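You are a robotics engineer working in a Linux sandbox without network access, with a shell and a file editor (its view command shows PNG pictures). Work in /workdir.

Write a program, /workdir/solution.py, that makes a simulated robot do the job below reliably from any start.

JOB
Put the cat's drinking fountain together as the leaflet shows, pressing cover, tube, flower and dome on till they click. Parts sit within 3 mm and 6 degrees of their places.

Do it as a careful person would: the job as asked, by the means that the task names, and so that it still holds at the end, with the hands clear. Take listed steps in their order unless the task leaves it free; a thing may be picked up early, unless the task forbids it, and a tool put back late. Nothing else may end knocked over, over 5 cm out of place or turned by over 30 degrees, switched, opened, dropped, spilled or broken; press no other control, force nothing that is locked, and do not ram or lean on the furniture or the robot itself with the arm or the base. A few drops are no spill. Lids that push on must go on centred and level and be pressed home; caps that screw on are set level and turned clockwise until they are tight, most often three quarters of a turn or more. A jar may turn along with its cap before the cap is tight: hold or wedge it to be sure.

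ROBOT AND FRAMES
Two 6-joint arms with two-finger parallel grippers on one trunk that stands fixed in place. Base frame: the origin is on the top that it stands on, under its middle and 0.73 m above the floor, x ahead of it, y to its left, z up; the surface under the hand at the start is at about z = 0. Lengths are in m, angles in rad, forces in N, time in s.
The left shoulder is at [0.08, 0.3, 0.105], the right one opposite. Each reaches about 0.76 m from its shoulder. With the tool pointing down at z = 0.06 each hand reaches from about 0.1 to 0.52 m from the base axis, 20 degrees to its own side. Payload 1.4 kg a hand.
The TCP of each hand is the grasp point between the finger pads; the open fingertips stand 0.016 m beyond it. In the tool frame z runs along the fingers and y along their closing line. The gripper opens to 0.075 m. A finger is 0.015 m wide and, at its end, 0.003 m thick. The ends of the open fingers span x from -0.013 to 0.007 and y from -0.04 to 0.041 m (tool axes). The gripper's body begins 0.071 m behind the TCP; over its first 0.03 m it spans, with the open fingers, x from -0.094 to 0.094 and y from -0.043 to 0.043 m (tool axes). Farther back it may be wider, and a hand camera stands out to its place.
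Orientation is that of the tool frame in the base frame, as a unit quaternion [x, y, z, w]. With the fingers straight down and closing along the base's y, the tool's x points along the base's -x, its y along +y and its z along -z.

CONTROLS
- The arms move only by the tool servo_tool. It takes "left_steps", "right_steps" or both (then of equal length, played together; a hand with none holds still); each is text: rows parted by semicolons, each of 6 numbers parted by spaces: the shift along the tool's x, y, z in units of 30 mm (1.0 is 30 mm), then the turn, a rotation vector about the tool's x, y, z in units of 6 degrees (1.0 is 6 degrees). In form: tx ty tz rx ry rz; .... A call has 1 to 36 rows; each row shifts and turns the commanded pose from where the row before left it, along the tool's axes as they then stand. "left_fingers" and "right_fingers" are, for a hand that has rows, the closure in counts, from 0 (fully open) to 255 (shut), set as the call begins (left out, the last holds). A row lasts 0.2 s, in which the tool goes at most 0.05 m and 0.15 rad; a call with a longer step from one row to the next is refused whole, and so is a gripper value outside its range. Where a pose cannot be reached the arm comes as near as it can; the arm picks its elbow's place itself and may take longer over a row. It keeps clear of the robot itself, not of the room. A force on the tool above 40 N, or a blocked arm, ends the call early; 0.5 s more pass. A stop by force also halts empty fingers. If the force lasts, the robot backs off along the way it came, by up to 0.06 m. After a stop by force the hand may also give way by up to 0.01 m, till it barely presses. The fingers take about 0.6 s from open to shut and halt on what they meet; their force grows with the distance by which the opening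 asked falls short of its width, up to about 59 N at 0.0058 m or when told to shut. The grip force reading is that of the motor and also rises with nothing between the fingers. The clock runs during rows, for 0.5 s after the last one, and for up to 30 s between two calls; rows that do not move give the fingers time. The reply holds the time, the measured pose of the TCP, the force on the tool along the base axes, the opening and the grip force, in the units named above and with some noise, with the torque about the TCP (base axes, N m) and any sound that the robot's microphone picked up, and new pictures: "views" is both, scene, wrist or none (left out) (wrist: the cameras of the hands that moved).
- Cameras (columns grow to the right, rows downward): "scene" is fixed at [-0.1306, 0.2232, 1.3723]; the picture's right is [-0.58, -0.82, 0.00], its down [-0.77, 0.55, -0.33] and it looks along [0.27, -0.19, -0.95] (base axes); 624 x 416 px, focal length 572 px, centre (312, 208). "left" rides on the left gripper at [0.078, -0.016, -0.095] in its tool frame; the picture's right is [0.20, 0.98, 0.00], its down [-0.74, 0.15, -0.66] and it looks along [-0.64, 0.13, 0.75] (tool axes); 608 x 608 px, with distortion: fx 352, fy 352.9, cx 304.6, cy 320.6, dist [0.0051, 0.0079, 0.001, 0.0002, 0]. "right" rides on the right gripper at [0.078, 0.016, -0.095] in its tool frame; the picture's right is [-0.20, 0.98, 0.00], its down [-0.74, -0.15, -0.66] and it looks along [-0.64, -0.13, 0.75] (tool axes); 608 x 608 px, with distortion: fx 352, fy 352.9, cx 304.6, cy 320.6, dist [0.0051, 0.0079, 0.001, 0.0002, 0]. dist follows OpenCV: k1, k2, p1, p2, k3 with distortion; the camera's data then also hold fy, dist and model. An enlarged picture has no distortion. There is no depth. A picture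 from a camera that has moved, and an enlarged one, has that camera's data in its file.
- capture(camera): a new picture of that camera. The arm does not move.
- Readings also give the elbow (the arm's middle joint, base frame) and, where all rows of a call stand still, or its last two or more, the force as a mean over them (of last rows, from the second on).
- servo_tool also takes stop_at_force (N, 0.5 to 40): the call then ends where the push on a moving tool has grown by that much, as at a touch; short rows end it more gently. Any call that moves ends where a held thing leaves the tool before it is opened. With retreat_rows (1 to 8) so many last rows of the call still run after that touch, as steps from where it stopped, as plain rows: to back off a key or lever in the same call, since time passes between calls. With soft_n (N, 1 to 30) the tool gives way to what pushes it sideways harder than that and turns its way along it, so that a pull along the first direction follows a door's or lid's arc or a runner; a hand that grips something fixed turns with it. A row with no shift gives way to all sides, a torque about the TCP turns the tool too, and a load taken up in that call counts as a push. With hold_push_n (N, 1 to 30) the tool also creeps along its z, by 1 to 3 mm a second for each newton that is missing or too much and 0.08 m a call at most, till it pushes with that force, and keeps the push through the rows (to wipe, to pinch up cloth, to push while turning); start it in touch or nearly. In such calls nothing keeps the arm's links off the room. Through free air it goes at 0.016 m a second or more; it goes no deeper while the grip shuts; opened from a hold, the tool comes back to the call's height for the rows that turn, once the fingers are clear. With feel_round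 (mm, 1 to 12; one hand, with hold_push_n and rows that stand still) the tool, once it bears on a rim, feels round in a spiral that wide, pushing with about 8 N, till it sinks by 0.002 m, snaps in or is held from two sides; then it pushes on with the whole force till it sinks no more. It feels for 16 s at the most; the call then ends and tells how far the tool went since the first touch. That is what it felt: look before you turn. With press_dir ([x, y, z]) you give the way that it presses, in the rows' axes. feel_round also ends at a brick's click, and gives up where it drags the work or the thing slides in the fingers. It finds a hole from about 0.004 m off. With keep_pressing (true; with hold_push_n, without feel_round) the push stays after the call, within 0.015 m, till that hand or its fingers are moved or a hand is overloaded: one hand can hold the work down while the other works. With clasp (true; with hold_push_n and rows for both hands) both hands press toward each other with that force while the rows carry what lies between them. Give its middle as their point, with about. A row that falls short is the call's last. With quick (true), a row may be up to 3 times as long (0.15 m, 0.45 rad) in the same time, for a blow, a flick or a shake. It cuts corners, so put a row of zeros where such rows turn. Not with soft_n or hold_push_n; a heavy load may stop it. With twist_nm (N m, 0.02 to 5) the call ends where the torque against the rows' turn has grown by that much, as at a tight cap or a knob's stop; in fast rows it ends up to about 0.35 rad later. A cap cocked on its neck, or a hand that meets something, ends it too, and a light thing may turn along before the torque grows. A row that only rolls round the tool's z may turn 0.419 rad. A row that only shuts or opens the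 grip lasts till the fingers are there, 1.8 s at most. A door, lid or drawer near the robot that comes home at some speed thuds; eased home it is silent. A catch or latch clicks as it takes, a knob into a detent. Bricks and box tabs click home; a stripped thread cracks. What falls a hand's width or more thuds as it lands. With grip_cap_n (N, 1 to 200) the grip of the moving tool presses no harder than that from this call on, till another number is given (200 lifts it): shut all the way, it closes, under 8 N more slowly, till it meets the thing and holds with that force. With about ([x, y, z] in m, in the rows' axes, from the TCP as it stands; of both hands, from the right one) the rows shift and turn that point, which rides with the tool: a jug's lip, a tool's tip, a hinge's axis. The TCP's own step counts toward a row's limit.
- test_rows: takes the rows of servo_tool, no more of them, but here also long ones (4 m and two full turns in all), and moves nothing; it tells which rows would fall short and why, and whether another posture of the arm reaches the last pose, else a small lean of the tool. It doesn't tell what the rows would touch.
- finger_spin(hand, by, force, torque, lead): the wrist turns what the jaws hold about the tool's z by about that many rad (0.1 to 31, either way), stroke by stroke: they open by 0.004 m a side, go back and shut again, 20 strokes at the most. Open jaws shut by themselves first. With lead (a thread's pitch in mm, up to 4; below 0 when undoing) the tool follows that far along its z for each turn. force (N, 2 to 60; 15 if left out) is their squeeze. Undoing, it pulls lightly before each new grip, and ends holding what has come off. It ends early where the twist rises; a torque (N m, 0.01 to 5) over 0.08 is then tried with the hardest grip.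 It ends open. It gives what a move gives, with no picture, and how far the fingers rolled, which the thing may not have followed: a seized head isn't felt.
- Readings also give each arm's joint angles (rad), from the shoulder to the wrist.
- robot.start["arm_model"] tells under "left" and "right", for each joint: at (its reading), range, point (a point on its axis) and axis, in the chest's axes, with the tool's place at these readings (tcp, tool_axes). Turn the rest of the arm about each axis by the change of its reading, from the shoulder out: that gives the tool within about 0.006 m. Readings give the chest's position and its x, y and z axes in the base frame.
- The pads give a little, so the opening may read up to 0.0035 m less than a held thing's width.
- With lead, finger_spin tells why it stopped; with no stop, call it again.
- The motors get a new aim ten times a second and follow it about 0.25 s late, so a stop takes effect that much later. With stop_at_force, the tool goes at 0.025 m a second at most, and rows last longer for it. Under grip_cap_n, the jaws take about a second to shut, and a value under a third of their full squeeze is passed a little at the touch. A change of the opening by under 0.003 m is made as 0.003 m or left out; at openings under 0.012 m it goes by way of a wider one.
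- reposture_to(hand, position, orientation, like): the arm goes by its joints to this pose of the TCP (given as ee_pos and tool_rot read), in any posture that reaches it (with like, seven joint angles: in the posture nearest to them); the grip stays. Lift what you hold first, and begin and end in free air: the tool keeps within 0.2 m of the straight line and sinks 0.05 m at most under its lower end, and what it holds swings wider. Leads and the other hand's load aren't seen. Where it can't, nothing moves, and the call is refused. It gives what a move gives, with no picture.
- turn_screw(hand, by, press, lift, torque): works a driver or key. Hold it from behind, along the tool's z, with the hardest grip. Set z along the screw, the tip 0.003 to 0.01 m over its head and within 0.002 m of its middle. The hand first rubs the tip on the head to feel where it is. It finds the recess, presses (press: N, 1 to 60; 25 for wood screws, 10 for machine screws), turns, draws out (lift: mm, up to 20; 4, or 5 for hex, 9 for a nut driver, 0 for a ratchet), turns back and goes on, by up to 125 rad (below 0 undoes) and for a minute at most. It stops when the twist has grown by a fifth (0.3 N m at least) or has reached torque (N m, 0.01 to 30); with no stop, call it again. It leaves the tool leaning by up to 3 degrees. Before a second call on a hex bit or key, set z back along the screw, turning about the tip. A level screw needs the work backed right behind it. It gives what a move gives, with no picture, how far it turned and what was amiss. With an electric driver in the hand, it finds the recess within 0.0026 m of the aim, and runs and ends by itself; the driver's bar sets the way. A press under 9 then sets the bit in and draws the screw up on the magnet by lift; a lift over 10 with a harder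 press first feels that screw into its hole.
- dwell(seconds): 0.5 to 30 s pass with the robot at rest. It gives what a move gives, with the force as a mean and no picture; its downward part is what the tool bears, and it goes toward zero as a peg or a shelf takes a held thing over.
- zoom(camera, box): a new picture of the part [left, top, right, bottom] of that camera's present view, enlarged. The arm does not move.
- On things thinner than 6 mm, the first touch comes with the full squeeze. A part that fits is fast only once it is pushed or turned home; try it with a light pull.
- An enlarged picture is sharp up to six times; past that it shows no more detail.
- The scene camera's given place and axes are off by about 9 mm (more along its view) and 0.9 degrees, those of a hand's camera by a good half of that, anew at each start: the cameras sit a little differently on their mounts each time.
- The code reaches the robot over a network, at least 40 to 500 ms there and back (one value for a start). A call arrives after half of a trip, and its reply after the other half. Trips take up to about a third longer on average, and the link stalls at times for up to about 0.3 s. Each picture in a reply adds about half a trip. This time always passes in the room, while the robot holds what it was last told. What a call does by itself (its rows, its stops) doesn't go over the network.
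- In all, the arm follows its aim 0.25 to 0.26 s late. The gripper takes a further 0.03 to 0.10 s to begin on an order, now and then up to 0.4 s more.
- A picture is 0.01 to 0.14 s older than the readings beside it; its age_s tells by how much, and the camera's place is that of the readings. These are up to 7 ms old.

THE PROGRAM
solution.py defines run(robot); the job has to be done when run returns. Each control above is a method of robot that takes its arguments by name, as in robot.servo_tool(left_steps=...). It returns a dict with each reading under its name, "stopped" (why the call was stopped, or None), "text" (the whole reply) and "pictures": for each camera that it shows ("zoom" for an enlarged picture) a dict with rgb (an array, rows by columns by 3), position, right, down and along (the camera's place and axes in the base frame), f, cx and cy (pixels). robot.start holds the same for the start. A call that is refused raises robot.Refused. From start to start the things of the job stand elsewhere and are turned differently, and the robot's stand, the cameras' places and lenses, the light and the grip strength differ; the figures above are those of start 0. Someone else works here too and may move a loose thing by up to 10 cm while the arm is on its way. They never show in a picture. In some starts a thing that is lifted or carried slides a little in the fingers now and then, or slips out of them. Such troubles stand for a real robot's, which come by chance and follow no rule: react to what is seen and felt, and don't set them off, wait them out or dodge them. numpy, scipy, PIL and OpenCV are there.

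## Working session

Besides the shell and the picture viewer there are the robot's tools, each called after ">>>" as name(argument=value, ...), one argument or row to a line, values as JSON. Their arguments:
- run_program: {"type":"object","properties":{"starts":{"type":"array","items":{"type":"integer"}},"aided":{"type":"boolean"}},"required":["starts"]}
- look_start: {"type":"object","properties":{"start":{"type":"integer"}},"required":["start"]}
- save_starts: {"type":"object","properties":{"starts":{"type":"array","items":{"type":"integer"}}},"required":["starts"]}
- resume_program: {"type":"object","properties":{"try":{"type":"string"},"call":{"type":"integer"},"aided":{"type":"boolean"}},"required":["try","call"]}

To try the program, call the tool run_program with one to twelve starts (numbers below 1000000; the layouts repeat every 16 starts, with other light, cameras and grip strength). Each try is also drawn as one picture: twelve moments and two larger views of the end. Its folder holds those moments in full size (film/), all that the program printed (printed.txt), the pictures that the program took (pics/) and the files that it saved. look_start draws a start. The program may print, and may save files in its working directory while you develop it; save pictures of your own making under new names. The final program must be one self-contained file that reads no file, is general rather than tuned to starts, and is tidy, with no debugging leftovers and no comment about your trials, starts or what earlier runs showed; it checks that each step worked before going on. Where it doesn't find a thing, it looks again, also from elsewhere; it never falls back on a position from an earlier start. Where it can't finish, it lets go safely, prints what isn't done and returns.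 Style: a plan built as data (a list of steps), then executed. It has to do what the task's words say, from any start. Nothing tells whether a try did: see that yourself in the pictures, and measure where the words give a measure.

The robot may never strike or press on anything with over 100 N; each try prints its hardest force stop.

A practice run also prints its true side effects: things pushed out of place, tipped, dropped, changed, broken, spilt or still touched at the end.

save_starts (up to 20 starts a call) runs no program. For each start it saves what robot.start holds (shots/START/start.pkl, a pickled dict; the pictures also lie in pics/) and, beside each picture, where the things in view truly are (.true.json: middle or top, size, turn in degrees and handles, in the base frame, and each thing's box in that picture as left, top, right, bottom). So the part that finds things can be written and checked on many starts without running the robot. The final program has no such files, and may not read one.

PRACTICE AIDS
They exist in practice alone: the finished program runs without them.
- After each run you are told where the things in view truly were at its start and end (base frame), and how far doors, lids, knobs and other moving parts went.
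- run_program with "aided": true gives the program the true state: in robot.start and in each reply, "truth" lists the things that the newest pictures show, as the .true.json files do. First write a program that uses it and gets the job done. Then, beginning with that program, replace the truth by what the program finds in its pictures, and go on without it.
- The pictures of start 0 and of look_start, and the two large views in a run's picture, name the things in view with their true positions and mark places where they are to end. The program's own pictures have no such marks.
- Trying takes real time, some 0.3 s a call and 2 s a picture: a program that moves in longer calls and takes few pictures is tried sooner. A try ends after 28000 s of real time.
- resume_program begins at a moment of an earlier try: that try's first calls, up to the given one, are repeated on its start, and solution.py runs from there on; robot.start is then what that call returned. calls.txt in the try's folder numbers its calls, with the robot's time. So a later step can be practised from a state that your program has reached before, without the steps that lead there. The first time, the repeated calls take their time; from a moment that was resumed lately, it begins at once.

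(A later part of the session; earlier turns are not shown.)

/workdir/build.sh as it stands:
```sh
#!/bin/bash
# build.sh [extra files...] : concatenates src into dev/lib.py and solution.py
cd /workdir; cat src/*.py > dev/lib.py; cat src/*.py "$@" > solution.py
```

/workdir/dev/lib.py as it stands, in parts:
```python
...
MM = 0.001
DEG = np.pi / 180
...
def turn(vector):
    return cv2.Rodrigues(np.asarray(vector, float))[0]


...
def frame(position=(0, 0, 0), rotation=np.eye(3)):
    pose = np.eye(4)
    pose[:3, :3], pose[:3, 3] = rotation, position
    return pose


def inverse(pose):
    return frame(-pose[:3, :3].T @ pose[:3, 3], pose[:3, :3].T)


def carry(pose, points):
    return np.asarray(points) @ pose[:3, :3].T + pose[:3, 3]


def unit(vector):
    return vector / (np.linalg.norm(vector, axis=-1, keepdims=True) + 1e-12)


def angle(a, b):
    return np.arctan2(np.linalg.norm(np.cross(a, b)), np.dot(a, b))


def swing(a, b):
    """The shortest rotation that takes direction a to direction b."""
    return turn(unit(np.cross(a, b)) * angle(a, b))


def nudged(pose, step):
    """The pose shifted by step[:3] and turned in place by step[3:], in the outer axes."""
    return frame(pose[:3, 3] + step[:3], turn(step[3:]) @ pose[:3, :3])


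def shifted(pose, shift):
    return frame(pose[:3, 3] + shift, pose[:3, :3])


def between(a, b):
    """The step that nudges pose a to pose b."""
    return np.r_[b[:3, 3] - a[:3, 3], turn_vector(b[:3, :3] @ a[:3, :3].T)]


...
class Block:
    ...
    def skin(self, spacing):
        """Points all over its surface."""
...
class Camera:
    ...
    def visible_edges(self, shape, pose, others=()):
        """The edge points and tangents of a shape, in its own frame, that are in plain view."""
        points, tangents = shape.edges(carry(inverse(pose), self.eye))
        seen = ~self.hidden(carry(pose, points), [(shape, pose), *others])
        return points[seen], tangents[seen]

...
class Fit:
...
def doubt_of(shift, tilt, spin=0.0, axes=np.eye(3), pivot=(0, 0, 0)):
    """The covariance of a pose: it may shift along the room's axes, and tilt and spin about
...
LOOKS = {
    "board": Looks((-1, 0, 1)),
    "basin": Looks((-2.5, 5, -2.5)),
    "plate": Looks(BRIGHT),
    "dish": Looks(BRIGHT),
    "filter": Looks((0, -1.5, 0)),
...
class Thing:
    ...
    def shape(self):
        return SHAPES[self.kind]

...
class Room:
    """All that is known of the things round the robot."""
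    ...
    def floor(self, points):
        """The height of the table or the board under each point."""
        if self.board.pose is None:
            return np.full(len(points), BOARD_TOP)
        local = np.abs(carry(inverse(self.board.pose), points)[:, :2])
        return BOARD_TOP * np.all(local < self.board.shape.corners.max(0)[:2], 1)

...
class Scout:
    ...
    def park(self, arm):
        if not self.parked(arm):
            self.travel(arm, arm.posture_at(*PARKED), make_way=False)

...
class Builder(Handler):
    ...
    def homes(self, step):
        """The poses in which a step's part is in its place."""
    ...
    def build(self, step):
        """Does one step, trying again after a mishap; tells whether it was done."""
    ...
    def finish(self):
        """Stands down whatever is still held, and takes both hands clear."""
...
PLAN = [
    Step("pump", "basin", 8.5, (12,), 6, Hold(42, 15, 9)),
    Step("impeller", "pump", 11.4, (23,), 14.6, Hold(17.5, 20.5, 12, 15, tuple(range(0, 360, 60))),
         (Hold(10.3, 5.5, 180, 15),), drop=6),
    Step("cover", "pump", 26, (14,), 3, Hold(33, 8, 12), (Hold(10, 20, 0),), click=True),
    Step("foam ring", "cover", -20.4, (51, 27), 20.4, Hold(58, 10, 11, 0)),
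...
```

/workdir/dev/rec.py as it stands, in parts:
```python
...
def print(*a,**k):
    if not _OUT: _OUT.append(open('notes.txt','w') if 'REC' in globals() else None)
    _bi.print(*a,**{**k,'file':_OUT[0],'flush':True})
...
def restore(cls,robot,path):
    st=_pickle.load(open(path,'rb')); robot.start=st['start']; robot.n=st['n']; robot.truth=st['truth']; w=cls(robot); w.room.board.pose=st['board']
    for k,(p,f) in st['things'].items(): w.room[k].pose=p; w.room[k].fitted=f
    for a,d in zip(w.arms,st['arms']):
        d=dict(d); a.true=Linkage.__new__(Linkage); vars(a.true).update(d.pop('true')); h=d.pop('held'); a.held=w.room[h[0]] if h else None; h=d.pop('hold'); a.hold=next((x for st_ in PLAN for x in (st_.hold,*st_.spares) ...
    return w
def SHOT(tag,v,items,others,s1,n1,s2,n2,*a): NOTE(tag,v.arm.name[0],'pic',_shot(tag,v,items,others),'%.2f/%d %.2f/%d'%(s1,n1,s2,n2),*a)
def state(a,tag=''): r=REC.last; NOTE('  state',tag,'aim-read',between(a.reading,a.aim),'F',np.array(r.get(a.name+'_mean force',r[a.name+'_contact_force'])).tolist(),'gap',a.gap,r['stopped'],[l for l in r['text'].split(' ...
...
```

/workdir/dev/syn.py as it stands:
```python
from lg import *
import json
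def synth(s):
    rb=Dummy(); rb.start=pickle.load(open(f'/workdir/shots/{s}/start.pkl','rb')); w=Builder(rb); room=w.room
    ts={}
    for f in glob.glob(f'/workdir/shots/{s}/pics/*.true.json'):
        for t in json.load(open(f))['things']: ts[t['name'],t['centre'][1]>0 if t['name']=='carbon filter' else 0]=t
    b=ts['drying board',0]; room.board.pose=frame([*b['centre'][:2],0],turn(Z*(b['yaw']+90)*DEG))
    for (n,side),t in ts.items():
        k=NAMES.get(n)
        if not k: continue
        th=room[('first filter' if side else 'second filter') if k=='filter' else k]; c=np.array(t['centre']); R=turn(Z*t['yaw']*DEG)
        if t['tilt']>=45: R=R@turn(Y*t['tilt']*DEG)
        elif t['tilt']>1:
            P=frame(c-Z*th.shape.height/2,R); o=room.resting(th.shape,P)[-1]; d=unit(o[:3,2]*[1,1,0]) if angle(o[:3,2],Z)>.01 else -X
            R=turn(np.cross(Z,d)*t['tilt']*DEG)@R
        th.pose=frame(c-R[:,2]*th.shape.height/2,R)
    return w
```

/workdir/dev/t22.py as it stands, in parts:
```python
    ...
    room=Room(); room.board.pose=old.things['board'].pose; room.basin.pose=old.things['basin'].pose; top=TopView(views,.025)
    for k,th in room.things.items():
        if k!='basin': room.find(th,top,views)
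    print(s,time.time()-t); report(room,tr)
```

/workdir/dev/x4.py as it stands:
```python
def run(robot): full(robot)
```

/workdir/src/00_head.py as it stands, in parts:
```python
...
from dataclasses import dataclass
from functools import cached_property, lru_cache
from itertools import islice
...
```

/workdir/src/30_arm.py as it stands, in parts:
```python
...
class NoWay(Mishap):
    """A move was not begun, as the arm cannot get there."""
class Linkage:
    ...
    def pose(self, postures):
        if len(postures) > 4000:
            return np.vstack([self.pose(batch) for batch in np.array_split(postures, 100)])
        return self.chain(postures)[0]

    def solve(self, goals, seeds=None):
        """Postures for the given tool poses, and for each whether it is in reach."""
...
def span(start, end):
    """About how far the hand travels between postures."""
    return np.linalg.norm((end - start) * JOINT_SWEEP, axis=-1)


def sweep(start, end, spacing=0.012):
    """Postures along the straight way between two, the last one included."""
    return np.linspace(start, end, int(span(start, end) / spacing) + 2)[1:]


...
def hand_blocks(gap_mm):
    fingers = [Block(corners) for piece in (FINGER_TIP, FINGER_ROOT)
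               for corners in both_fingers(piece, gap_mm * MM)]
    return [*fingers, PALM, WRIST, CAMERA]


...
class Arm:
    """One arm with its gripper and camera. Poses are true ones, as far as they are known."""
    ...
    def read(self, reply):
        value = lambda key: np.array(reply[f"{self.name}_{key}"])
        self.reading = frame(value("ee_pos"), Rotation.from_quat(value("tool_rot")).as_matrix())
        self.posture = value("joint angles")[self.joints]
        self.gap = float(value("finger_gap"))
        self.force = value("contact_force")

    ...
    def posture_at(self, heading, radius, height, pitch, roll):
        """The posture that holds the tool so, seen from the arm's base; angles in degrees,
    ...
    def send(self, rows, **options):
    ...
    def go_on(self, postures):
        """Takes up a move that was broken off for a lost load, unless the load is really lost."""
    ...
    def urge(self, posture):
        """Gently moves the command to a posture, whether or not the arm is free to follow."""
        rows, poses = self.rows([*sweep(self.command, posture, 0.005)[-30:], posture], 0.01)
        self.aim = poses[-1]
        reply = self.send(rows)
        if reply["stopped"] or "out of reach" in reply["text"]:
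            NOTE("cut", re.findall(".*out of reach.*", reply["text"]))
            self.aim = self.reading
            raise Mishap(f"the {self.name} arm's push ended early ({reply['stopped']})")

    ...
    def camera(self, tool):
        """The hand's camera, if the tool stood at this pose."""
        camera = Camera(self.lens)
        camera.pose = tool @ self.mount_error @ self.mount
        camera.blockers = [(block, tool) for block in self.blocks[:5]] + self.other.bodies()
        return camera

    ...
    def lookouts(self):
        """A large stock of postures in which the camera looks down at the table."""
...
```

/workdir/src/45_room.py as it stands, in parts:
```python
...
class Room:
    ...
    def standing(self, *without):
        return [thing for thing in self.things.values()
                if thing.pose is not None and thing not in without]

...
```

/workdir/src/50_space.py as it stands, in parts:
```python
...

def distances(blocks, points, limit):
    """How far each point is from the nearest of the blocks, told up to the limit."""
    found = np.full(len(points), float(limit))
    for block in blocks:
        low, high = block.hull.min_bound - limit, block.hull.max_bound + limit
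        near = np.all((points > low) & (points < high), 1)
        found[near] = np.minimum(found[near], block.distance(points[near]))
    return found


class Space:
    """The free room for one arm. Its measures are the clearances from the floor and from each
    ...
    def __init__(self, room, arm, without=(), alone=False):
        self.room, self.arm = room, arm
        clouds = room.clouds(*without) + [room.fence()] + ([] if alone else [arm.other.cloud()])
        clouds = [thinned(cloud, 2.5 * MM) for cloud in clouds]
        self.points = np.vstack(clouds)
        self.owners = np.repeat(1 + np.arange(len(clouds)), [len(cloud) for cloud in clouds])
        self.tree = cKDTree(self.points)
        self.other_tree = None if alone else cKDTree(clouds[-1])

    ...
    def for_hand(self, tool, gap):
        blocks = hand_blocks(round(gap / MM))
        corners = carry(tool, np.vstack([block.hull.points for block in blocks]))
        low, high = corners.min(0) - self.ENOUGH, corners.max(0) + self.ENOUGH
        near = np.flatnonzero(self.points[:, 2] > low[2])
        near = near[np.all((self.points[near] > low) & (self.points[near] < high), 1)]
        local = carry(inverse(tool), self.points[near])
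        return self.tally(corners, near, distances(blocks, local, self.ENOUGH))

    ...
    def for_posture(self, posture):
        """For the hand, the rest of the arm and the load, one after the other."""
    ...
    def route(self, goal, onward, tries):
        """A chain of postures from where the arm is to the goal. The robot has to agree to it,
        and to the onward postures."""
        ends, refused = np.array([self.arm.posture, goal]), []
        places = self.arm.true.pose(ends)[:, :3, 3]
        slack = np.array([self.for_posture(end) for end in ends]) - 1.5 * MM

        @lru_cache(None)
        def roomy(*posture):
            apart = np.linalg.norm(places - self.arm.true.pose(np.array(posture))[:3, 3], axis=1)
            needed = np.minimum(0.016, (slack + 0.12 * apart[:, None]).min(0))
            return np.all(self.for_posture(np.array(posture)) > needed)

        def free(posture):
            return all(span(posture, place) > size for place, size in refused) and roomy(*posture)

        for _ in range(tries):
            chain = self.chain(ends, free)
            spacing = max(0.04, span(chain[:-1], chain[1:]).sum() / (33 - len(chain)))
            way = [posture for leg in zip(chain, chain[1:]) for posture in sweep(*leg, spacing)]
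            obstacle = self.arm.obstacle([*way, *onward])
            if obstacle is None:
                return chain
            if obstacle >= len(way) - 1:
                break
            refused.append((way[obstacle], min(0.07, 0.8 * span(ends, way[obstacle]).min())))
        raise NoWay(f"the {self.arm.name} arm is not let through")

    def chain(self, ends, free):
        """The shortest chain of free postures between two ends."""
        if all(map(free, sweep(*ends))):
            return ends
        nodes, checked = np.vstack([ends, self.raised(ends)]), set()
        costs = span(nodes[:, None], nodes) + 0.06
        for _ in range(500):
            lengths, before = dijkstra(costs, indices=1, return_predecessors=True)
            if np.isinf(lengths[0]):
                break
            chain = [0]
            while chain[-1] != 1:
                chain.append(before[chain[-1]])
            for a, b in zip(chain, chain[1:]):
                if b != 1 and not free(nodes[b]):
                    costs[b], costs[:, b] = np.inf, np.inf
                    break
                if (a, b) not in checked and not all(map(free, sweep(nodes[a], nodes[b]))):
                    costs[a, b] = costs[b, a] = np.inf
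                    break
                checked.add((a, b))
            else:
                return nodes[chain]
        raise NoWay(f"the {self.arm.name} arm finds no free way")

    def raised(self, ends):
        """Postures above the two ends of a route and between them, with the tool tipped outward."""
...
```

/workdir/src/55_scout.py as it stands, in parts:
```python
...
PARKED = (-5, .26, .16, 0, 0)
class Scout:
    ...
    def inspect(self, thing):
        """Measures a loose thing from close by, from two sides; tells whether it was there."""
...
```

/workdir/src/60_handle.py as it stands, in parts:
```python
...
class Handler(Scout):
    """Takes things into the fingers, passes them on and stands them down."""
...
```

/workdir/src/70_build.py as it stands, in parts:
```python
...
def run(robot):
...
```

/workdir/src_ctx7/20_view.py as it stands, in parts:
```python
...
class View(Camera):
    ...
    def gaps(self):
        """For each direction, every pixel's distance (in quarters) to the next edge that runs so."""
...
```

```bash
cd /workdir && python - <<'E'
def sub(path,old,new,count=1):
    s=open(path).read()
    assert s.count(old)>=1,(path,old)
    open(path,'w').write(s.replace(old,new,count))
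sub('src/30_arm.py','''        reply = self.send(rows)
        if reply["stopped"] or''','''        reply = self.send(rows)
        if "left the tool" in str(reply["stopped"]):
            self.go_on([posture])
        elif reply["stopped"] or''')
E
cat > dev/mock.py <<'E'
"""kinematic stand-in for the robot: python mock.py LAYOUTS.. (env FIRST, LAST, V, SEED)"""
import pickle,glob,json,sys,os,time,traceback
exec(open('/workdir/dev/lib.py').read())
np.set_printoptions(precision=1,suppress=True,linewidth=170)
NAMES={'fountain basin':'basin','cordless pump':'pump','impeller':'impeller','impeller cover':'cover','foam ring':'foam ring','riser tube':'tube','filter dish':'dish','carbon filter':'filter','drinking plate':'plate','flower spout':'flower','flower dome':'dome'}
class Dummy: pass
src=open('/workdir/dev/syn.py').read().split('\n',1)[1]; exec(src)
V=int(os.environ.get('V',0)); cv2.setNumThreads(1)
def NOTE(tag,*a):
    if V: print('   #%d t%.0f'%(M.n,M.t),tag,*[(x/[MM,MM,MM,DEG,DEG,DEG] if x.shape==(6,) else x/MM) if isinstance(x,np.ndarray) else x.kind if isinstance(x,Thing) else '' if isinstance(x,(Fit,list)) else x for x in a])
class Mock:
    class Refused(Exception): pass
    def __init__(s,w,seed):
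        s.w=w; s.start=w.arms[0].robot.start; s.n=0; s.t=0; s.rng=np.random.default_rng(seed); s.worst=(1,'')
        s.true={t:t.pose.copy() for t in w.room.things.values()}; s.q={a:a.posture.copy() for a in w.arms}; s.cmd={a:a.reading.copy() for a in w.arms}
        s.gap={a:.075 for a in w.arms}; s.has={a:None for a in w.arms}; s.done=set(); s.step=None; s.flip=False
        for a in w.arms: a.robot=s
    def tool(s,a): return a.told.pose(s.q[a])
    def walk(s,a,text,cmd,q):
        for k,row in enumerate(text.split(';')):
            v=np.array(row.split(),float); cmd=cmd@frame(v[:3]*.03,turn(v[3:]*6*DEG))
            n,ok=a.told.solve(cmd,q); n=n[0]
            ok=np.all((n>a.told.limits[:,0])&(n<a.told.limits[:,1])) and np.linalg.norm(between(a.told.pose(n),cmd))<2e-3
            if not ok: cmd=a.told.pose(q)
            else: q=n
            yield k,cmd,q,ok
    def test_rows(s,**kw):
        s.n+=1
        for a in s.w.arms:
            if a.name+'_steps' in kw:
                assert kw[a.name+'_steps'].count(';')<36
                for k,cmd,q,ok in s.walk(a,kw[a.name+'_steps'],s.cmd[a],s.q[a]):
                    if not ok: return dict(text='would fall short: row %d'%(k+1))
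        return dict(text='every row is in reach')
    def servo_tool(s,**kw):
        s.n+=1; r=dict(stopped=None,text='',heard=None)
        for a in s.w.arms:
            if a.name+'_steps' not in kw: continue
            assert kw[a.name+'_steps'].count(';')<36
            if a.name+'_fingers' in kw:
                g=.075*(1-kw[a.name+'_fingers']/255)
                if g>s.gap[a]+.002 and s.has[a]:
                    t=s.has[a][0]; s.has[a]=None
                    if not s.has[a.other]: s.drop(t)
                elif not s.has[a] and g<s.gap[a]:
                    for t,P in s.true.items():
                        L=carry(inverse(s.tool(a))@P,t.shape.skin); m=(abs(L[:,0]-.001)<.008)&(L[:,2]<.0155)&(L[:,2]>0)&(abs(L[:,1])<s.gap[a]/2+.001)
                        if m.sum()>3 and np.ptp(L[m,1])>g and t is not s.w.room.basin and t not in s.done:
                            s.has[a]=(t,inverse(s.tool(a))@P); g=np.ptp(L[m,1])-(.002 if g else .0005); break
                if not s.has[a] or g>0: s.gap[a]=g
            for k,cmd,q,ok in s.walk(a,kw[a.name+'_steps'],s.cmd[a],s.q[a]):
                s.t+=.2; s.cmd[a],s.q[a]=cmd,q
                if not ok: r['text']='out of reach'
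                if s.has[a] and not s.has[a.other]:
                    t,G=s.has[a]; P=s.tool(a)@G; low=min((P@f for f in t.shape.flips),key=lambda p:p[2,3]); fl=s.rest(t,low)
                    if fl is not None and low[2,3]<fl:
                        if s.step.click and fl-low[2,3]>.02 and t not in s.done and s.near(t,low) and not(t.kind=='flower' and os.environ.get('H1') and s.true[s.w.room['tube']][2,2]<0): r['heard']='snap'; s.done.add(t)
                        H=frame(s.hp if s.near(t,low) else [*low[:2,3],fl],swing(low[:3,2],Z)@low[:3,:3]) if fl-low[2,3]>.003 and s.near(t,low) else shifted(low,Z*(fl-low[2,3]))
                        s.q[a]=a.told.solve(H@inverse(low)@s.tool(a),q)[0][0]
                    s.true[t]=s.tool(a)@G
                    if s.rng.random()<float(os.environ.get('SLIP',0)) and t not in s.done:
                        s.has[a]=None; s.gap[a]=0 if a.hold.squeeze else s.gap[a]; s.drop(t); r['stopped']='the held thing left the tool'; s.cmd[a]=s.tool(a); print('   SLIP',t.kind,s.true[t][:3,3]/MM); break
                s.clash(a)
        s.t+=.8
        for a in s.w.arms:
            T=s.tool(a); qq=np.zeros(7); qq[a.joints]=s.q[a]
            r.update({a.name+'_ee_pos':T[:3,3],a.name+'_tool_rot':Rotation.from_matrix(T[:3,:3]).as_quat(),a.name+'_joint angles':qq,a.name+'_finger_gap':s.gap[a],a.name+'_contact_force':np.zeros(3)})
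        return r
    def clash(s,a):
        T=s.tool(a); mine=s.has[a] and s.has[a][0]
        for t,P in s.true.items():
            if t is mine or np.linalg.norm(P[:3,3]-T[:3,3])>.25: continue
            d=distances(hand_blocks(round(s.gap[a]/MM)),carry(inverse(T)@P,t.shape.skin[::5]),.005).min()
            if d<s.worst[0]: s.worst=(round(d,4),t.kind,s.n)
    def near(s,t,P):
        if t is not s.w.room[s.step.part]: return False
        for h in s.w.homes(s.step):
            if np.linalg.norm((h-P)[:2,3])<.012: s.hp=h[:3,3]; return True
    def rest(s,t,P): return s.hp[2] if s.near(t,P) else None
    def drop(s,t):
        P=s.true[t]; f=min(t.shape.flips,key=lambda f:(P@f)[2,3]); low=P@f
        if s.near(t,low) and low[2,3]-s.hp[2]<.012: s.true[t]=frame(s.hp,swing(low[:3,2],Z)@low[:3,:3])@f; return
        lean=min(LOOKS[t.kind].leans,key=lambda l:abs(l*DEG-angle(P[:3,2],Z))); d=unit(P[:3,2]*[1,1,0]+1e-6*X)
        P=frame(P[:3,3],swing(P[:3,2],d*np.sin(lean*DEG)+Z*np.cos(lean*DEG))@P[:3,:3]); pts=carry(P,t.shape.skin)
        s.true[t]=shifted(P,Z*np.max(s.w.room.floor(pts)-pts[:,2]))
def look(self,points=None):
    M.n+=1; M.pics+=1; M.t+=.5; c=self.camera(self.tool); c.arm=self; return c
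def locate(views,shape,prior,doubt,others=(),keep=4):
    c=[P@f for t,P in M.true.items() if t.shape is shape for f in shape.flips]
    P=min(c,key=lambda P:np.linalg.norm((P-prior)[:3,2:]*[.02,1]))
    if shape.fold!=1: P=frame(P[:3,3],swing(prior[:3,2],P[:3,2])@prior[:3,:3])
    n=len(views[0].visible_edges(shape,P,others)[0]); st=between(prior,P)
    if n<12 or np.linalg.norm(st[:3])>4*np.sqrt(np.trace(doubt[:3,:3])) : return Fit(prior,.1,n,doubt)
    return Fit(nudged(P,M.rng.standard_normal(6)*[1e-4,1e-4,1e-4,.001,.001,.001]),.7,n,doubt_of(.3*MM,.3*DEG,.3*DEG))
def examine(self,thing,guess,views,shift=6*MM,tilt=0,most=3): return locate(views,thing.shape,guess,doubt_of(shift,.1))
def suspects(self,thing,top,views): thing.pose=None; return [Fit(M.true[thing],.7,100,None)]
Arm.look=look; Room.examine=examine; Room.suspects=suspects; TopView=lambda *a:None
for s_ in map(int,sys.argv[1:]):
    w=synth(s_); M=Mock(w,int(os.environ.get('SEED',0))); M.pics=0; t0=time.process_time(); out=[]
    try:
        for a in w.arms: w.park(a)
        for i,step in enumerate(PLAN[:int(os.environ.get('LAST',99))]):
            M.step=step; th=w.room[step.part]; t1=M.t
            if i<int(os.environ.get('FIRST',0)):
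                th.pose=M.true[th]=w.homes(step)[0]; th.fitted=True; M.done.add(th); continue
            ok=w.build(step); out.append('%s %.0f'%(step.part[:4],M.t-t1)+('' if ok else ' FAIL')); M.done.add(th)
            if not ok: break
        w.finish()
    except Exception: traceback.print_exc()
    print(s_,*out,'| t%.0f n%d pics%d cpu%.0f'%(M.t,M.n,M.pics,time.process_time()-t0),M.worst,flush=True)
E
./build.sh dev/rec.py dev/x4.py; cd dev; time timeout 500 python mock.py 0 2>&1 | tail -20
```

```text
cover: the cover does not click
cover: the cover does not click
cover: the cover does not click
first filter: the fingers did not close on the filter
first filter: the fingers did not close on the filter
first filter: the fingers did not close on the filter
first filter: the fingers did not close on the filter
first filter: the fingers did not close on the filter
first filter: the fingers did not close on the filter
first filter: the fingers did not close on the filter
0 pump 57 impe 62 cove 261 foam 60 tube 109 dish 62 firs 411 FAIL | t1034 n609 pics151 cpu122 (np.float64(-0.027), 'basin', 181)
real	2m2.430s
user	2m2.143s
sys	0m0.319s
```

```bash
cd /workdir/dev && python - <<'E'
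s=open('mock.py').read()
a=s.index("                    for t,P in s.true.items():\n                        L="); b=s.index("                if not s.has[a] or g>0")
s=s[:a]+'''                    t,gr=s.want; P=s.true[t]
                    if min(np.linalg.norm((s.tool(a)@gr.grip-P@f)[:3,3]) for f in t.shape.flips)<.008 and s.gap[a]>gr.hold.width*MM:
                        s.has[a]=(t,inverse(s.tool(a))@P); g=max(g,gr.hold.width*MM-(.003 if g else .0005))
'''+s[b:]
s=s.replace("s.step.click and fl-low[2,3]>.02 and t not in s.done","False and t not in s.done")
s=s.replace("Arm.look=look;",'''_take=Handler.take
def take(self,thing,grasp): M.want=(thing,grasp); return _take(self,thing,grasp)
def bear(self,tool,point,force):
    self.urge(self.true.solve(tool,self.posture)[0][0]); t=self.held
    if force>17 and t not in M.done and not(t.kind=='flower' and os.environ.get('H1') and M.true[M.w.room['tube']][2,2]<0): self.clicked=True; M.done.add(t)
Handler.take=take; Arm.bear=bear
Arm.look=look;''')
open('mock.py','w').write(s)
E
(timeout 570 python mock.py 0 2 4 6 > m0.txt 2>&1 &) ; timeout 570 python mock.py 1 3 5 7 > m1.txt 2>&1; sleep 5; cat m0.txt m1.txt | cut -c1-220
```

```text
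first filter: the left camera finds no place to look from
first filter: the left camera finds no place to look from
first filter: the left camera finds no place to look from
first filter: the left camera finds no place to look from
first filter: the left camera finds no place to look from
first filter: the left camera finds no place to look from
first filter: the left camera finds no place to look from
0 pump 57 impe 62 cove 69 foam 58 tube 101 dish 56 firs 49 FAIL | t455 n304 pics83 cpu91 (np.float64(-0.0017), 'pump', 16)
first filter: the left camera finds no place to look from
first filter: the left camera finds no place to look from
first filter: the left camera finds no place to look from
first filter: the left camera finds no place to look from
first filter: the left camera finds no place to look from
first filter: the left camera finds no place to look from
first filter: the left camera finds no place to look from
1 pump 54 impe 52 cove 129 foam 60 tube 114 dish 61 firs 62 FAIL | t537 n342 pics89 cpu108 (np.float64(-0.0021), 'tube', 219)
Traceback (most recent call last):
  File "/workdir/dev/mock.py", line 104, in <module>
    w=synth(s_); M=Mock(w,int(os.environ.get('SEED',0))); M.pics=0; t0=time.process_time(); out=[]
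                   ~~~~^^^^^^^^^^^^^^^^^^^^^^^^^^^^^^^^^
  File "/workdir/dev/mock.py", line 15, in __init__
    s.true={t:t.pose.copy() for t in w.room.things.values()}; s.q={a:a.posture.copy() for a in w.arms}; s.cmd={a:a.reading.copy() for a in w.arms}
              ^^^^^^^^^^^
AttributeError: 'NoneType' object has no attribute 'copy'
```

```bash
cd /workdir/dev && pkill -f mock.py; cat m0.txt m1.txt | grep -v "no place" | cut -c1-200 | tail -5; FIRST=5 LAST=7 V=1 timeout 200 python mock.py 0 2>&1 | tail -32 | cut -c1-170
```

```text
                   ~~~~^^^^^^^^^^^^^^^^^^^^^^^^^^^^^^^^^
  File "/workdir/dev/mock.py", line 15, in __init__
    s.true={t:t.pose.copy() for t in w.room.things.values()}; s.q={a:a.posture.copy() for a in w.arms}; s.cmd={a:a.reading.copy() for a in w.arms}
              ^^^^^^^^^^^
AttributeError: 'NoneType' object has no attribute 'copy'
   #19 t34 reached [ 0.1  0.1  0.2 -0.  -0.  -0. ]
   #20 t36 gap 0.0375
   #22 t38 grip dish   [-0.1 -0.1 -0.4 -0.1  0.   0.1]
   #25 t43 grip dish   [ 0.1  0.3 -0.1 -0.   0.   0. ]
   #30 t50 measure [-0.3 -0.3 -0.2  0.   0.1 -0.1] to home [-0.3 -0.3 61.8  0.   0.1 -0.1]
   #34 t55 measure [-0.1 -0.   0.1 -0.  -0.   0. ] to home [-0.4 -0.3 61.9 -0.   0.   0. ]
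   #36 t58 measure [ 0.2  0.  -0.1  0.  -0.   0. ] to home [ 0.   0.1 62.  -0.5 -0.6  0. ]
   #36 t58 miss [-0.2 -0.   0.1 -0.   0.  -0. ]
   #37 t60 entered [ 0.2 -0.1 44.1  1.2  1.2 -0. ] 
   #38 t61 measure [ 0.  0.  0.  0.  0. -0.] to home [ 0.3 -0.  44.1  1.2  1.2 -0. ]
   #40 t64 set [-0.  0.  0. -0. -0.  0.] 
   #43 t67 check [ 0.2  0.2 -0.3  0.1  0.  -0. ]
first filter: the left camera finds no place to look from
   #51 t87 inspect basin  
   #51 t87 fountain [0. 0. 0.]
first filter: the left camera finds no place to look from
   #59 t107 inspect basin  
   #59 t107 fountain [-0.1  0.1 -0. ]
first filter: the left camera finds no place to look from
   #67 t127 inspect basin  
   #67 t127 fountain [-0.  -0.1  0. ]
first filter: the left camera finds no place to look from
   #75 t147 inspect basin  
   #75 t147 fountain [ 0.1 -0.  -0. ]
first filter: the left camera finds no place to look from
   #83 t167 inspect basin  
   #83 t167 fountain [ 0.  -0.1  0. ]
first filter: the left camera finds no place to look from
   #91 t187 inspect basin  
   #91 t187 fountain [0.1 0.  0. ]
first filter: the left camera finds no place to look from
0 dish 63 firs 126 FAIL | t193 n93 pics22 cpu40 (np.float64(-0.0014), 'dish', 16)
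```

```bash
cd /workdir/dev && cat > t40.py <<'E'
import sys; sys.argv=sys.argv[:1]
exec(open('mock.py').read())
w=synth(0); M=Mock(w,0); M.pics=0
for a in w.arms: w.park(a)
t=w.room['first filter']; print(t.pose[:3,3]); a=w.arms[0]
sp=Space(w.room,a); r=np.array([sp.for_posture(q) for q in a.lookouts[:300]]); print((r<.02).mean(0).round(2).tolist(), (r.min(1)>.02).mean(), len(a.lookouts))
import cProfile
try: cProfile.run('w.inspect(t)',sort='cumtime',filename='p.prof')
except Exception: traceback.print_exc()
E
python t40.py 2>&1 | tail -12 | cut -c1-400; for s in 0 1 2 3 4 5 6 7 8 9 10 11 12 13 14 15; do grep -h -A0 -c "carbon" ../shots/$s/pics/*scene*.true.json; done | tr '\n' ' '; grep "carbon" ../all.txt | head -8
```

```text
[0.2 0.3 0. ]
[0.0, 0.07, 0.02, 0.0, 0.05, 0.0, 0.0, 0.0, 0.0, 0.0, 0.0, 0.0, 0.0, 0.0, 0.0, 0.0, 0.0, 0.0, 0.03, 0.0, 0.0, 0.01, 0.0, 0.0, 0.0, 0.0, 0.0, 0.0, 0.0, 0.0, 0.0, 0.0, 0.0, 0.0, 0.0, 0.0, 0.0, 0.0, 0.0, 0.0] 0.82 6234
1 1 1 1 1 1 1 1 1 1 1 1 1 1 1 1    carbon filter [0.225, 0.333, 0.019] [0.067, 0.141, 0.02] 41.0 0 [0.009, 0.029]
   carbon filter [0.234, -0.354, 0.019] [0.067, 0.141, 0.02] -23.0 0 [0.009, 0.029]
   carbon filter [0.243, 0.307, 0.019] [0.067, 0.141, 0.02] 90.0 0 [0.009, 0.029]
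   carbon filter [0.243, -0.337, 0.019] [0.067, 0.141, 0.02] -90.0 0 [0.009, 0.029]
   carbon filter [0.205, 0.331, 0.019] [0.067, 0.141, 0.02] 77.0 0 [0.009, 0.029]
   carbon filter [0.202, -0.358, 0.019] [0.067, 0.141, 0.02] -30.0 0 [0.009, 0.029]
   carbon filter [0.285, 0.296, 0.019] [0.067, 0.141, 0.02] 89.0 0 [0.009, 0.029]
   carbon filter [0.202, -0.323, 0.019] [0.067, 0.141, 0.02] 75.0 0 [0.009, 0.029]
```

```bash
cd /workdir/dev && cat > t40.py <<'E'
import sys; sys.argv=sys.argv[:1]
exec(open('mock.py').read())
w=synth(0); M=Mock(w,0); M.pics=0
for a in w.arms: w.park(a)
for i,step in enumerate(PLAN[:6]):
    M.step=step; th=w.room[step.part]
    if i<5: th.pose=M.true[th]=w.homes(step)[0]; th.fitted=True; M.done.add(th); continue
    w.build(step)
t=w.room['first filter']; print(t.pose[:3,3]*1000, t.middle*1000); a=w.arms[0]
sp=Space(w.room,a); print(sp.for_posture(a.posture)*1000)
try: w.inspect(t)
except Exception: traceback.print_exc()
E
python t40.py 2>&1 | tail -22 | cut -c1-400
```

```text
Traceback (most recent call last):
  File "/workdir/dev/t40.py", line 11, in <module>
    try: w.inspect(t)
         ~~~~~~~~~^^^
  File "<string>", line 1615, in inspect
  File "<string>", line 1605, in vantage
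NoWay: the left camera finds no place to look from
[225. 333.   9.] [225. 333.  19.]
[22.  22.  22.  22.  22.  22.   4.  22.  22.  22.  22.  22.  22.  14.8 19.  22.  22.  22.  22.  22.  22.  22.  22.  22.  22.  22.  22.  22.  22.  22.  22.  22.  22.
 22.  22.  22.  22.  22.  22.  22. ]
```

```bash
cd /workdir/dev && cat >> t40.py <<'E'
print([s_ for s_ in [t.kind for t in w.room.standing()]], a.posture, a.told.limits[3], a.tool[:3,3]*1000, a.gap)
ends=np.array([a.posture,a.posture_at(*PARKED)]); N=sp.raised(ends); print(len(N))
places=a.true.pose(ends)[:,:3,3]; slack=np.array([sp.for_posture(e) for e in ends])-1.5*MM
def why(q):
    apart=np.linalg.norm(places-a.true.pose(q)[:3,3],axis=1); need=np.minimum(.016,(slack+.12*apart[:,None]).min(0)); g=sp.for_posture(q); return np.flatnonzero(g<=need)
import collections
c=collections.Counter()
for q in N:
    r=next((tuple(x.tolist()) for x in map(why,sweep(ends[0],q)) if len(x)),()); c[r]+=1
print(c)
for h in 5,10,20,30:
    q,ok=a.true.solve(shifted(a.tool,Z*h*MM),a.posture); print(h,ok,(sp.for_posture(q[0])*1000)[[6,13,14]])
E
python t40.py 2>&1 | tail -7 | cut -c1-600
```

```text
['basin', 'plate', 'dish', 'filter', 'filter', 'foam ring', 'pump', 'dome', 'flower', 'tube', 'cover', 'impeller'] [ 0.8  0.6  1.1  1.2  1.4 -0.6] [-1.5  1.5] [374.7 -12.2 106.4] 0.0461764705882353
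123
Counter({(13,): 121, (6, 13, 14): 1, (6, 13): 1})
5 [ True] [ 5.2 14.8 22. ]
10 [ True] [ 7.9 14.9 22. ]
20 [ True] [22.  14.9 22. ]
30 [ True] [22.  14.9 22. ]
```

```bash
cd /workdir && python - <<'E'
def sub(path,old,new,count=1):
    s=open(path).read()
    assert s.count(old)>=1,(path,old)
    open(path,'w').write(s.replace(old,new,count))
def between(path,a,b,new):
    s=open(path).read(); i=s.index(a); j=s.index(b,i)
    open(path,'w').write(s[:i]+new+s[j:])
P='src/50_space.py'
between(P,'        slack = np.array([self.for_posture(end)','            spacing = max(0.04','''        gaps = np.array([self.for_posture(end) for end in ends])
        slack = np.minimum(gaps - 1.5 * MM, gaps / 2)

        @lru_cache(None)
        def margin(*posture):
            """How much of the wanted clearance there is; less is wanted near a cramped end."""
            apart = np.linalg.norm(places - self.arm.true.pose(np.array(posture))[:3, 3], axis=1)
            wanted = np.minimum(0.016, (slack + 0.12 * apart[:, None]).min(0))
            least = np.minimum(wanted, 0)
            return np.min((self.for_posture(np.array(posture)) - least) / (wanted - least + 1e-6))

        def free(posture, share):
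            return (all(span(posture, place) > size for place, size in refused)
                    and margin(*posture) > share)

        for _ in range(tries):
            chains = (self.chain(ends, partial(free, share=share)) for share in (1, 0.6))
            chain = next((chain for chain in chains if chain is not None), None)
            if chain is None:
                raise NoWay(f"the {self.arm.name} arm finds no free way")
''')
sub(P,'''                return nodes[chain]
        raise NoWay(f"the {self.arm.name} arm finds no free way")
''','''                return nodes[chain]
        return None
''')
sub(P,'"""The shortest chain of free postures between two ends."""','"""The shortest chain of free postures between two ends, if there is one."""')
sub('src/00_head.py','lru_cache','lru_cache, partial')
s=open('dev/syn.py').read()
s=s.replace("    return w\n","    for k,th in room.things.items():\n        if th.pose is None: print('missing',k); th.pose=frame([.25,.33 if k[0]=='f' and k[1]=='i' else -.33,.009])\n    return w\n")
open('dev/syn.py','w').write(s)
E
./build.sh dev/rec.py dev/x4.py; cd dev; (timeout 280 python -m cProfile -o p.prof mock.py 0 > m0.txt 2>&1 &) ; timeout 280 python mock.py 2 > m1.txt 2>&1; sleep 20; cat m0.txt m1.txt | cut -c1-220; python -c "
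import pstats; pstats.Stats('p.prof').sort_stats('cumtime').print_stats(32)" | tail -36 | cut -c1-110
```

```text
Traceback (most recent call last):
  File "mock.py", line 111, in <module>
    ok=w.build(step); out.append('%s %.0f'%(step.part[:4],M.t-t1)+('' if ok else ' FAIL')); M.done.add(th)
  File "<string>", line 2135, in build
  File "<string>", line 2125, in attempt
  File "<string>", line 2027, in fetch
  File "<string>", line 1665, in seek
  File "<string>", line 1627, in inspect
  File "<string>", line 1119, in footprints
AttributeError: 'function' object has no attribute 'CELL'
first filter: the first filter does not sit in its place
0 pump 56 impe 62 cove 68 foam 59 tube 102 dish 59 | t506 n311 pics89 cpu79 (np.float64(-0.0017), 'pump', 16)
Traceback (most recent call last):
  File "/workdir/dev/mock.py", line 111, in <module>
    ok=w.build(step); out.append('%s %.0f'%(step.part[:4],M.t-t1)+('' if ok else ' FAIL')); M.done.add(th)
  File "<string>", line 2135, in build
  File "<string>", line 2125, in attempt
  File "<string>", line 2027, in fetch
  File "<string>", line 1665, in seek
  File "<string>", line 1627, in inspect
  File "<string>", line 1119, in footprints
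AttributeError: 'function' object has no attribute 'CELL'
first filter: the first filter does not sit in its place
2 pump 59 impe 51 cove 63 foam 64 tube 106 dish 54 | t528 n336 pics95 cpu72 (np.float64(-0.0021), 'tube', 187)

   ncalls  tottime  percall  cumtime  percall filename:lineno(function)
    537/1    0.043    0.000   80.230   80.230 {built-in method builtins.exec}
        1    0.000    0.000   80.230   80.230 mock.py:1(<module>)
        7    0.000    0.000   79.367   11.338 <string>:2129(build)
        8    0.000    0.000   79.367    9.921 <string>:2114(attempt)
        7    0.000    0.000   46.391    6.627 <string>:2082(install)
    50/49    0.006    0.000   44.901    0.916 <string>:1511(travel)
        7    0.000    0.000   44.283    6.326 <string>:2173(arrive)
    19927    2.352    0.000   40.798    0.002 <string>:1406(for_posture)
       51    0.004    0.000   40.573    0.796 <string>:1417(route)
  298/297    0.001    0.000   39.890    0.134 {built-in method builtins.next}
      101    0.000    0.000   39.686    0.393 <string>:1439(<genexpr>)
      103    0.001    0.000   39.686    0.385 <string>:1438(<genexpr>)
       52    0.213    0.004   39.686    0.763 <string>:1452(chain)
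    24735   17.108    0.001   37.195    0.002 <string>:1393(for_hand)
    26143    0.205    0.000   36.815    0.001 <string>:1433(free)
    16841    0.301    0.000   36.580    0.002 <string>:1425(margin)
27980/3820    0.079    0.000   34.970    0.009 {built-in method builtins.all}
        8    0.000    0.000   31.029    3.879 <string>:2021(fetch)
        7    0.000    0.000   19.379    2.768 <string>:1998(pick_up)
       28    0.586    0.021   17.828    0.637 <string>:1583(vantage)
        7    0.001    0.000   16.882    2.412 <string>:1984(first_grasp)
       10    0.038    0.004   16.680    1.668 <string>:1775(grasps)
    34423   11.102    0.000   13.874    0.000 <string>:1402(for_points)
  1188693   13.407    0.000   13.407    0.000 {method 'reduce' of 'numpy.ufunc' objects}
    36182    5.715    0.000   12.860    0.000 <string>:1362(distances)
        7    0.000    0.000   11.223    1.603 <string>:1979(final_grasp)
        9    0.000    0.000    9.436    1.048 <string>:1661(seek)
        9    0.001    0.000    9.435    1.048 <string>:1618(inspect)
        8    0.000    0.000    7.677    0.960 <string>:2189(watch)
      164    0.003    0.000    4.949    0.030 <string>:750(send)
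```

```bash
cd /workdir && python - <<'E'
def sub(path,old,new,count=1):
    s=open(path).read()
    assert s.count(old)>=1,(path,old)
    open(path,'w').write(s.replace(old,new,count))
P='src/50_space.py'
sub(P,'''        near = np.flatnonzero(self.points[:, 2] > low[2])
        near = near[np.all((self.points[near] > low) & (self.points[near] < high), 1)]
''','''        near = np.flatnonzero(inside(self.points, low, high))
''')
sub(P,'''        low, high = block.hull.min_bound - limit, block.hull.max_bound + limit
        near = np.all((points > low) & (points < high), 1)
''','''        near = inside(points, block.hull.min_bound - limit, block.hull.max_bound + limit)
''')
sub(P,'''def distances(blocks''','''def inside(points, low, high):
    x, y, z = points.T
    return (x > low[0]) & (x < high[0]) & (y > low[1]) & (y < high[1]) & (z > low[2]) & (z < high[2])


def distances(blocks''')
sub(P,'self.points = np.vstack(clouds)','self.points = np.asfortranarray(np.vstack(clouds))')
sub(P,'''                if (a, b) not in checked and not all(map(free, sweep(nodes[a], nodes[b]))):''','''                if (a, b) not in checked and not passable(nodes[a], nodes[b]):''')
sub(P,'''        if all(map(free, sweep(*ends))):''','''        def passable(start, end):
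            postures = sweep(start, end)
            return all(map(free, [*postures[-3::-5], *postures]))

        if passable(*ends):''')
s=open('dev/mock.py').read()
s=s.replace("for h in s.w.homes(s.step):","for h in s.homes:").replace("th=w.room[step.part]; t1=M.t","th=w.room[step.part]; t1=M.t; M.homes=w.homes(step)").replace("TopView=lambda *a:None","TopView.__init__=lambda *a:None")
open('dev/mock.py','w').write(s)
E
./build.sh dev/rec.py dev/x4.py; cd dev; (timeout 1500 python mock.py 0 2 4 6 8 10 12 14 > m0.txt 2>&1 &) ; (timeout 1500 python mock.py 1 3 5 7 9 11 13 15 > m1.txt 2>&1 &); sleep 560; cat m0.txt m1.txt | cut -c1-220
```

```text
0 pump 56 impe 62 cove 68 foam 59 tube 102 dish 59 firs 61 seco 59 plat 54 flow 77 dome 64 | t730 n459 pics131 cpu48 (np.float64(-0.0017), 'pump', 16)
2 pump 59 impe 51 cove 63 foam 64 tube 106 dish 54 firs 102 seco 60 plat 60 flow 73 dome 67 | t767 n486 pics137 cpu55 (np.float64(-0.0021), 'tube', 187)
4 pump 57 impe 59 cove 61 foam 67 tube 100 dish 59 firs 99 seco 62 plat 62 flow 65 dome 64 | t765 n491 pics137 cpu56 (np.float64(-0.0022), 'tube', 187)
6 pump 62 impe 53 cove 76 foam 60 tube 94 dish 59 firs 58 seco 59 plat 54 flow 69 dome 68 | t721 n466 pics132 cpu53 (np.float64(-0.0015), 'cover', 92)
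missing foam ring
8 pump 54 impe 53 cove 69 foam 63 tube 106 dish 68 firs 60 seco 106 plat 59 flow 70 dome 71 | t788 n488 pics137 cpu51 (np.float64(-0.0018), 'pump', 16)
missing flower
10 pump 54 impe 55 cove 75 foam 56 tube 105 dish 61 firs 58 seco 61 plat 55 flow 66 dome 61 | t716 n456 pics132 cpu42 (np.float64(-0.0016), 'cover', 89)
12 pump 58 impe 91 cove 71 foam 68 tube 105 dish 60 firs 61 seco 62 plat 54 flow 67 dome 72 | t778 n480 pics135 cpu54 (np.float64(-0.0018), 'pump', 16)
1 pump 55 impe 52 cove 121 foam 59 tube 105 dish 61 firs 58 seco 63 plat 60 flow 67 dome 60 | t770 n491 pics137 cpu52 (np.float64(-0.0021), 'tube', 216)
missing flower
pump: the left arm finds no free way
pump: the left arm finds no free way
pump: the left arm finds no free way
pump: there is no place for the pump
pump: the left arm finds no free way
pump: the left arm finds no free way
pump: there is no place for the pump
3 pump 32 FAIL | t37 n22 pics4 cpu132 (np.float64(0.0023), 'pump', 16)
5 pump 63 impe 56 cove 61 foam 58 tube 96 dish 59 firs 58 seco 58 plat 56 flow 72 dome 73 | t719 n461 pics132 cpu51 (np.float64(-0.0018), 'pump', 17)
missing cover
7 pump 54 impe 84 cove 111 foam 59 tube 97 dish 59 firs 100 seco 110 plat 76 flow 81 dome 67 | t906 n558 pics150 cpu54 (np.float64(-0.0019), 'pump', 16)
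first filter: the left arm finds no free way
first filter: the left arm finds no free way
first filter: the left arm finds no free way
9 pump 56 impe 52 cove 72 foam 56 tube 110 dish 59 firs 140 seco 59 plat 59 flow 73 dome 70 | t814 n513 pics143 cpu84 (np.float64(-0.0028), 'tube', 186)
11 pump 58 impe 54 cove 66 foam 57 tube 98 dish 59 firs 59 seco 59 plat 61 flow 75 dome 73 | t729 n460 pics132 cpu45 (np.float64(-0.0017), 'pump', 16)
13 pump 74 impe 65 cove 79 foam 57 tube 112 dish 60 firs 58 seco 62 plat 60 flow 75 dome 69 | t780 n470 pics132 cpu52 (np.float64(-0.0028), 'tube', 195)
15 pump 61 impe 53 cove 72 foam 62 tube 111 dish 56 firs 64 seco 61 plat 64 flow 78 dome 73 | t765 n466 pics132 cpu61 (np.float64(-0.0021), 'tube', 190)
```

```bash
cd /workdir/dev && cat m0.txt | tail -3 | cut -c1-200; pkill -f mock.py; cat > t40.py <<'E'
import sys; S,I=map(int,sys.argv[1:3]); sys.argv=sys.argv[:1]
exec(open('mock.py').read())
import collections
w=synth(S); M=Mock(w,0); M.pics=0
for a in w.arms: w.park(a)
_chain=Space.chain
def chain(sp,ends,free):
    r=_chain(sp,ends,free)
    if r is None and free.keywords['share']<1:
        a=sp.arm; names=['floor','trunk','lfoot','rfoot']+[t.kind for t in w.room.standing()]+['holder','peg','fence','other']; names=[p+n for p in ('h:','b:','l:') for n in names]
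        G=np.array([sp.for_posture(e) for e in ends]); places=a.true.pose(ends)[:,:3,3]; slack=np.minimum(G-1.5*MM,G/2)
        for e,g in zip(ends,G): print(e.round(2).tolist(),a.true.pose(e)[:3,2:].T*1000,{n:round(x*1000,1) for n,x in zip(names,g.tolist()) if x<.021})
        N=sp.raised(ends); print(len(N))
        def why(q):
            apart=np.linalg.norm(places-a.true.pose(q)[:3,3],axis=1); need=.6*np.minimum(.016,(slack+.12*apart[:,None]).min(0)); g=sp.for_posture(q); return [names[i] for i in np.flatnonzero(g<=need)]
        for e in ends: print(collections.Counter(next((tuple(x) for x in map(why,sweep(e,q)) if x),()) for q in N))
        sys.exit()
    return r
Space.chain=chain
for i,step in enumerate(PLAN[:I+1]):
    M.step=step; th=w.room[step.part]; M.homes=w.homes(step)
    if i<I: th.pose=M.true[th]=w.homes(step)[0]; th.fitted=True; M.done.add(th); continue
    w.build(step)
E
python t40.py 3 0 2>&1 | tail -7 | cut -c1-500 & python t40.py 9 6 2>&1 | tail -7 | cut -c1-500; wait
```

```text
missing flower
10 pump 54 impe 55 cove 75 foam 56 tube 105 dish 61 firs 58 seco 61 plat 55 flow 66 dome 61 | t716 n456 pics132 cpu42 (np.float64(-0.0016), 'cover', 89)
12 pump 58 impe 91 cove 71 foam 68 tube 105 dish 60 firs 61 seco 62 plat 54 flow 67 dome 72 | t778 n480 pics135 cpu54 (np.float64(-0.0018), 'pump', 16)
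[1.54, 0.9, 0.82, 1.27, 1.56, -0.06] [[  -5.2  146.7 -989.2]
 [  75.1  169.8   46.8]] {'h:trunk': 20.2, 'h:lfoot': 9.7, 'h:other': -17.7, 'b:other': -39.6, 'l:floor': 20.3, 'l:lfoot': 10.1}
[0.74, 0.64, 1.22, 1.13, 1.54, -0.22] [[  88.4  126.9 -988. ]
 [ 374.7  -15.8   59.1]] {'h:basin': 12.1, 'l:basin': 10.5}
179
Counter({('h:other', 'b:other'): 178, ('b:other',): 1})
Counter({(): 81, ('h:basin',): 75, ('h:basin', 'l:basin'): 17, ('l:basin',): 6})
```

```bash
cd /workdir && python - <<'E'
def sub(path,old,new,count=1):
    s=open(path).read()
    assert s.count(old)>=1,(path,old)
    open(path,'w').write(s.replace(old,new,count))
P='src/50_space.py'
sub(P,'''        slack = np.minimum(gaps - 1.5 * MM, gaps / 2)
''','''        slack = np.minimum(gaps - 1.5 * MM, gaps / 2)
        if gaps[1].min() < -0.5 * MM:
            raise NoWay(f"the {self.arm.name} arm has no room where it should go")
''')
E
./build.sh dev/rec.py dev/x4.py; cd dev; (timeout 200 python mock.py 14 > m0.txt 2>&1 &) ; timeout 200 python mock.py 3 9 > m1.txt 2>&1 ; cat m0.txt m1.txt | cut -c1-220
```

```text
14 pump 52 impe 56 cove 67 foam 66 tube 94 dish 59 firs 58 seco 65 plat 64 flow 66 dome 68 | t723 n468 pics132 cpu49 (np.float64(-0.002), 'foam ring', 134)
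missing flower
3 pump 63 impe 66 cove 69 foam 62 tube 108 dish 66 firs 53 seco 114 plat 75 flow 64 dome 76 | t826 n498 pics137 cpu59 (np.float64(-0.0021), 'tube', 193)
first filter: the left arm finds no free way
first filter: the left arm finds no free way
first filter: the left arm finds no free way
9 pump 56 impe 57 cove 70 foam 66 tube 98 dish 59 firs 149 seco 61 plat 58 flow 67 dome 64 | t815 n519 pics143 cpu78 (np.float64(-0.0016), 'flower', 445)
```

```bash
cd /workdir/dev && sed -i 's/    if i<I: th.pose/    if i<I-1: th.pose/; s/^    w.build(step)/    w.build(step); M.done.add(th)/' t40.py && sed -i 's/if i<I-1:/if i<int(os.environ.get("FIRST",I)):/' t40.py && FIRST=0 timeout 300 python t40.py 9 6 2>&1 | tail -7 | cut -c1-500
```

```text
[-0.43, -0.0, 2.18, 1.22, 1.54, 0.09] [[-216.3 -126.4 -968.1]
 [ 202.4  355.2   57.7]] {'h:fence': 19.6, 'b:fence': 6.8}
[1.01, 0.68, 1.02, 1.34, 1.82, -1.97] [[ 255.8   47.1 -965.6]
 [ 379.5  -60.8  116.3]] {'b:other': 9.6, 'l:basin': 16.4, 'l:dish': 9.0, 'l:tube': 14.1}
145
Counter({('h:fence',): 99, (): 45, ('l:lfoot',): 1})
Counter({('l:tube',): 97, (): 44, ('b:other',): 4})
```

```bash
cd /workdir/dev && sed -i "s/if r is None and free.keywords\['share'\]<1:/if r is None and free.keywords['share']<1 and (w.parked(sp.arm.other) or sp.arm.other.held or np.abs(ends[1]-sp.arm.posture_at(*PARKED)).max()<.01):/" t40.py && FIRST=0 timeout 300 python t40.py 9 6 2>&1 | tail -7 | cut -c1-500
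```

```text
[-0.43, -0.0, 2.18, 1.22, 1.54, 0.09] [[-216.3 -126.4 -968.1]
 [ 202.4  355.2   57.7]] {'h:fence': 19.6, 'b:fence': 6.8}
[1.01, 0.68, 1.02, 1.34, 1.82, -1.97] [[ 255.8   47.1 -965.6]
 [ 379.5  -60.8  116.3]] {'l:basin': 16.4, 'l:dish': 9.0, 'l:tube': 14.1}
145
Counter({('h:fence',): 99, (): 45, ('l:lfoot',): 1})
Counter({('l:tube',): 97, (): 48})
```

```bash
cd /workdir && python - <<'E'
def sub(path,old,new,count=1):
    s=open(path).read()
    assert s.count(old)>=1,(path,old)
    open(path,'w').write(s.replace(old,new,count))
P='src/50_space.py'
sub(P,'''                    costs[a, b] = costs[b, a] = np.inf
                    break''','''                    costs[a, b] = costs[b, a] = np.inf
                    costs[[a, b]] += 0.03       # steers the search away from here
                    costs[:, [a, b]] += 0.03
                    break''')
sub(P,'for _ in range(500):','for _ in range(900):')
E
./build.sh dev/rec.py dev/x4.py; cd dev; (timeout 300 python mock.py 3 7 > m0.txt 2>&1 &) ; timeout 300 python mock.py 9 1 > m1.txt 2>&1 ; sleep 10; cat m0.txt m1.txt | cut -c1-220
```

```text
missing flower
3 pump 63 impe 66 cove 74 foam 62 tube 112 dish 63 firs 53 seco 114 plat 75 flow 68 dome 76 | t836 n498 pics137 cpu43 (np.float64(-0.0026), 'tube', 192)
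missing cover
7 pump 54 impe 84 cove 111 foam 59 tube 105 dish 61 firs 104 seco 110 plat 75 flow 79 dome 67 | t917 n560 pics150 cpu42 (np.float64(-0.0019), 'pump', 16)
9 pump 56 impe 57 cove 70 foam 66 tube 98 dish 59 firs 64 seco 76 plat 66 flow 73 dome 64 | t758 n472 pics133 cpu44 (np.float64(-0.0016), 'flower', 398)
1 pump 55 impe 52 cove 129 foam 60 tube 105 dish 61 firs 58 seco 67 plat 65 flow 67 dome 60 | t789 n497 pics137 cpu35 (np.float64(-0.0021), 'tube', 218)
```

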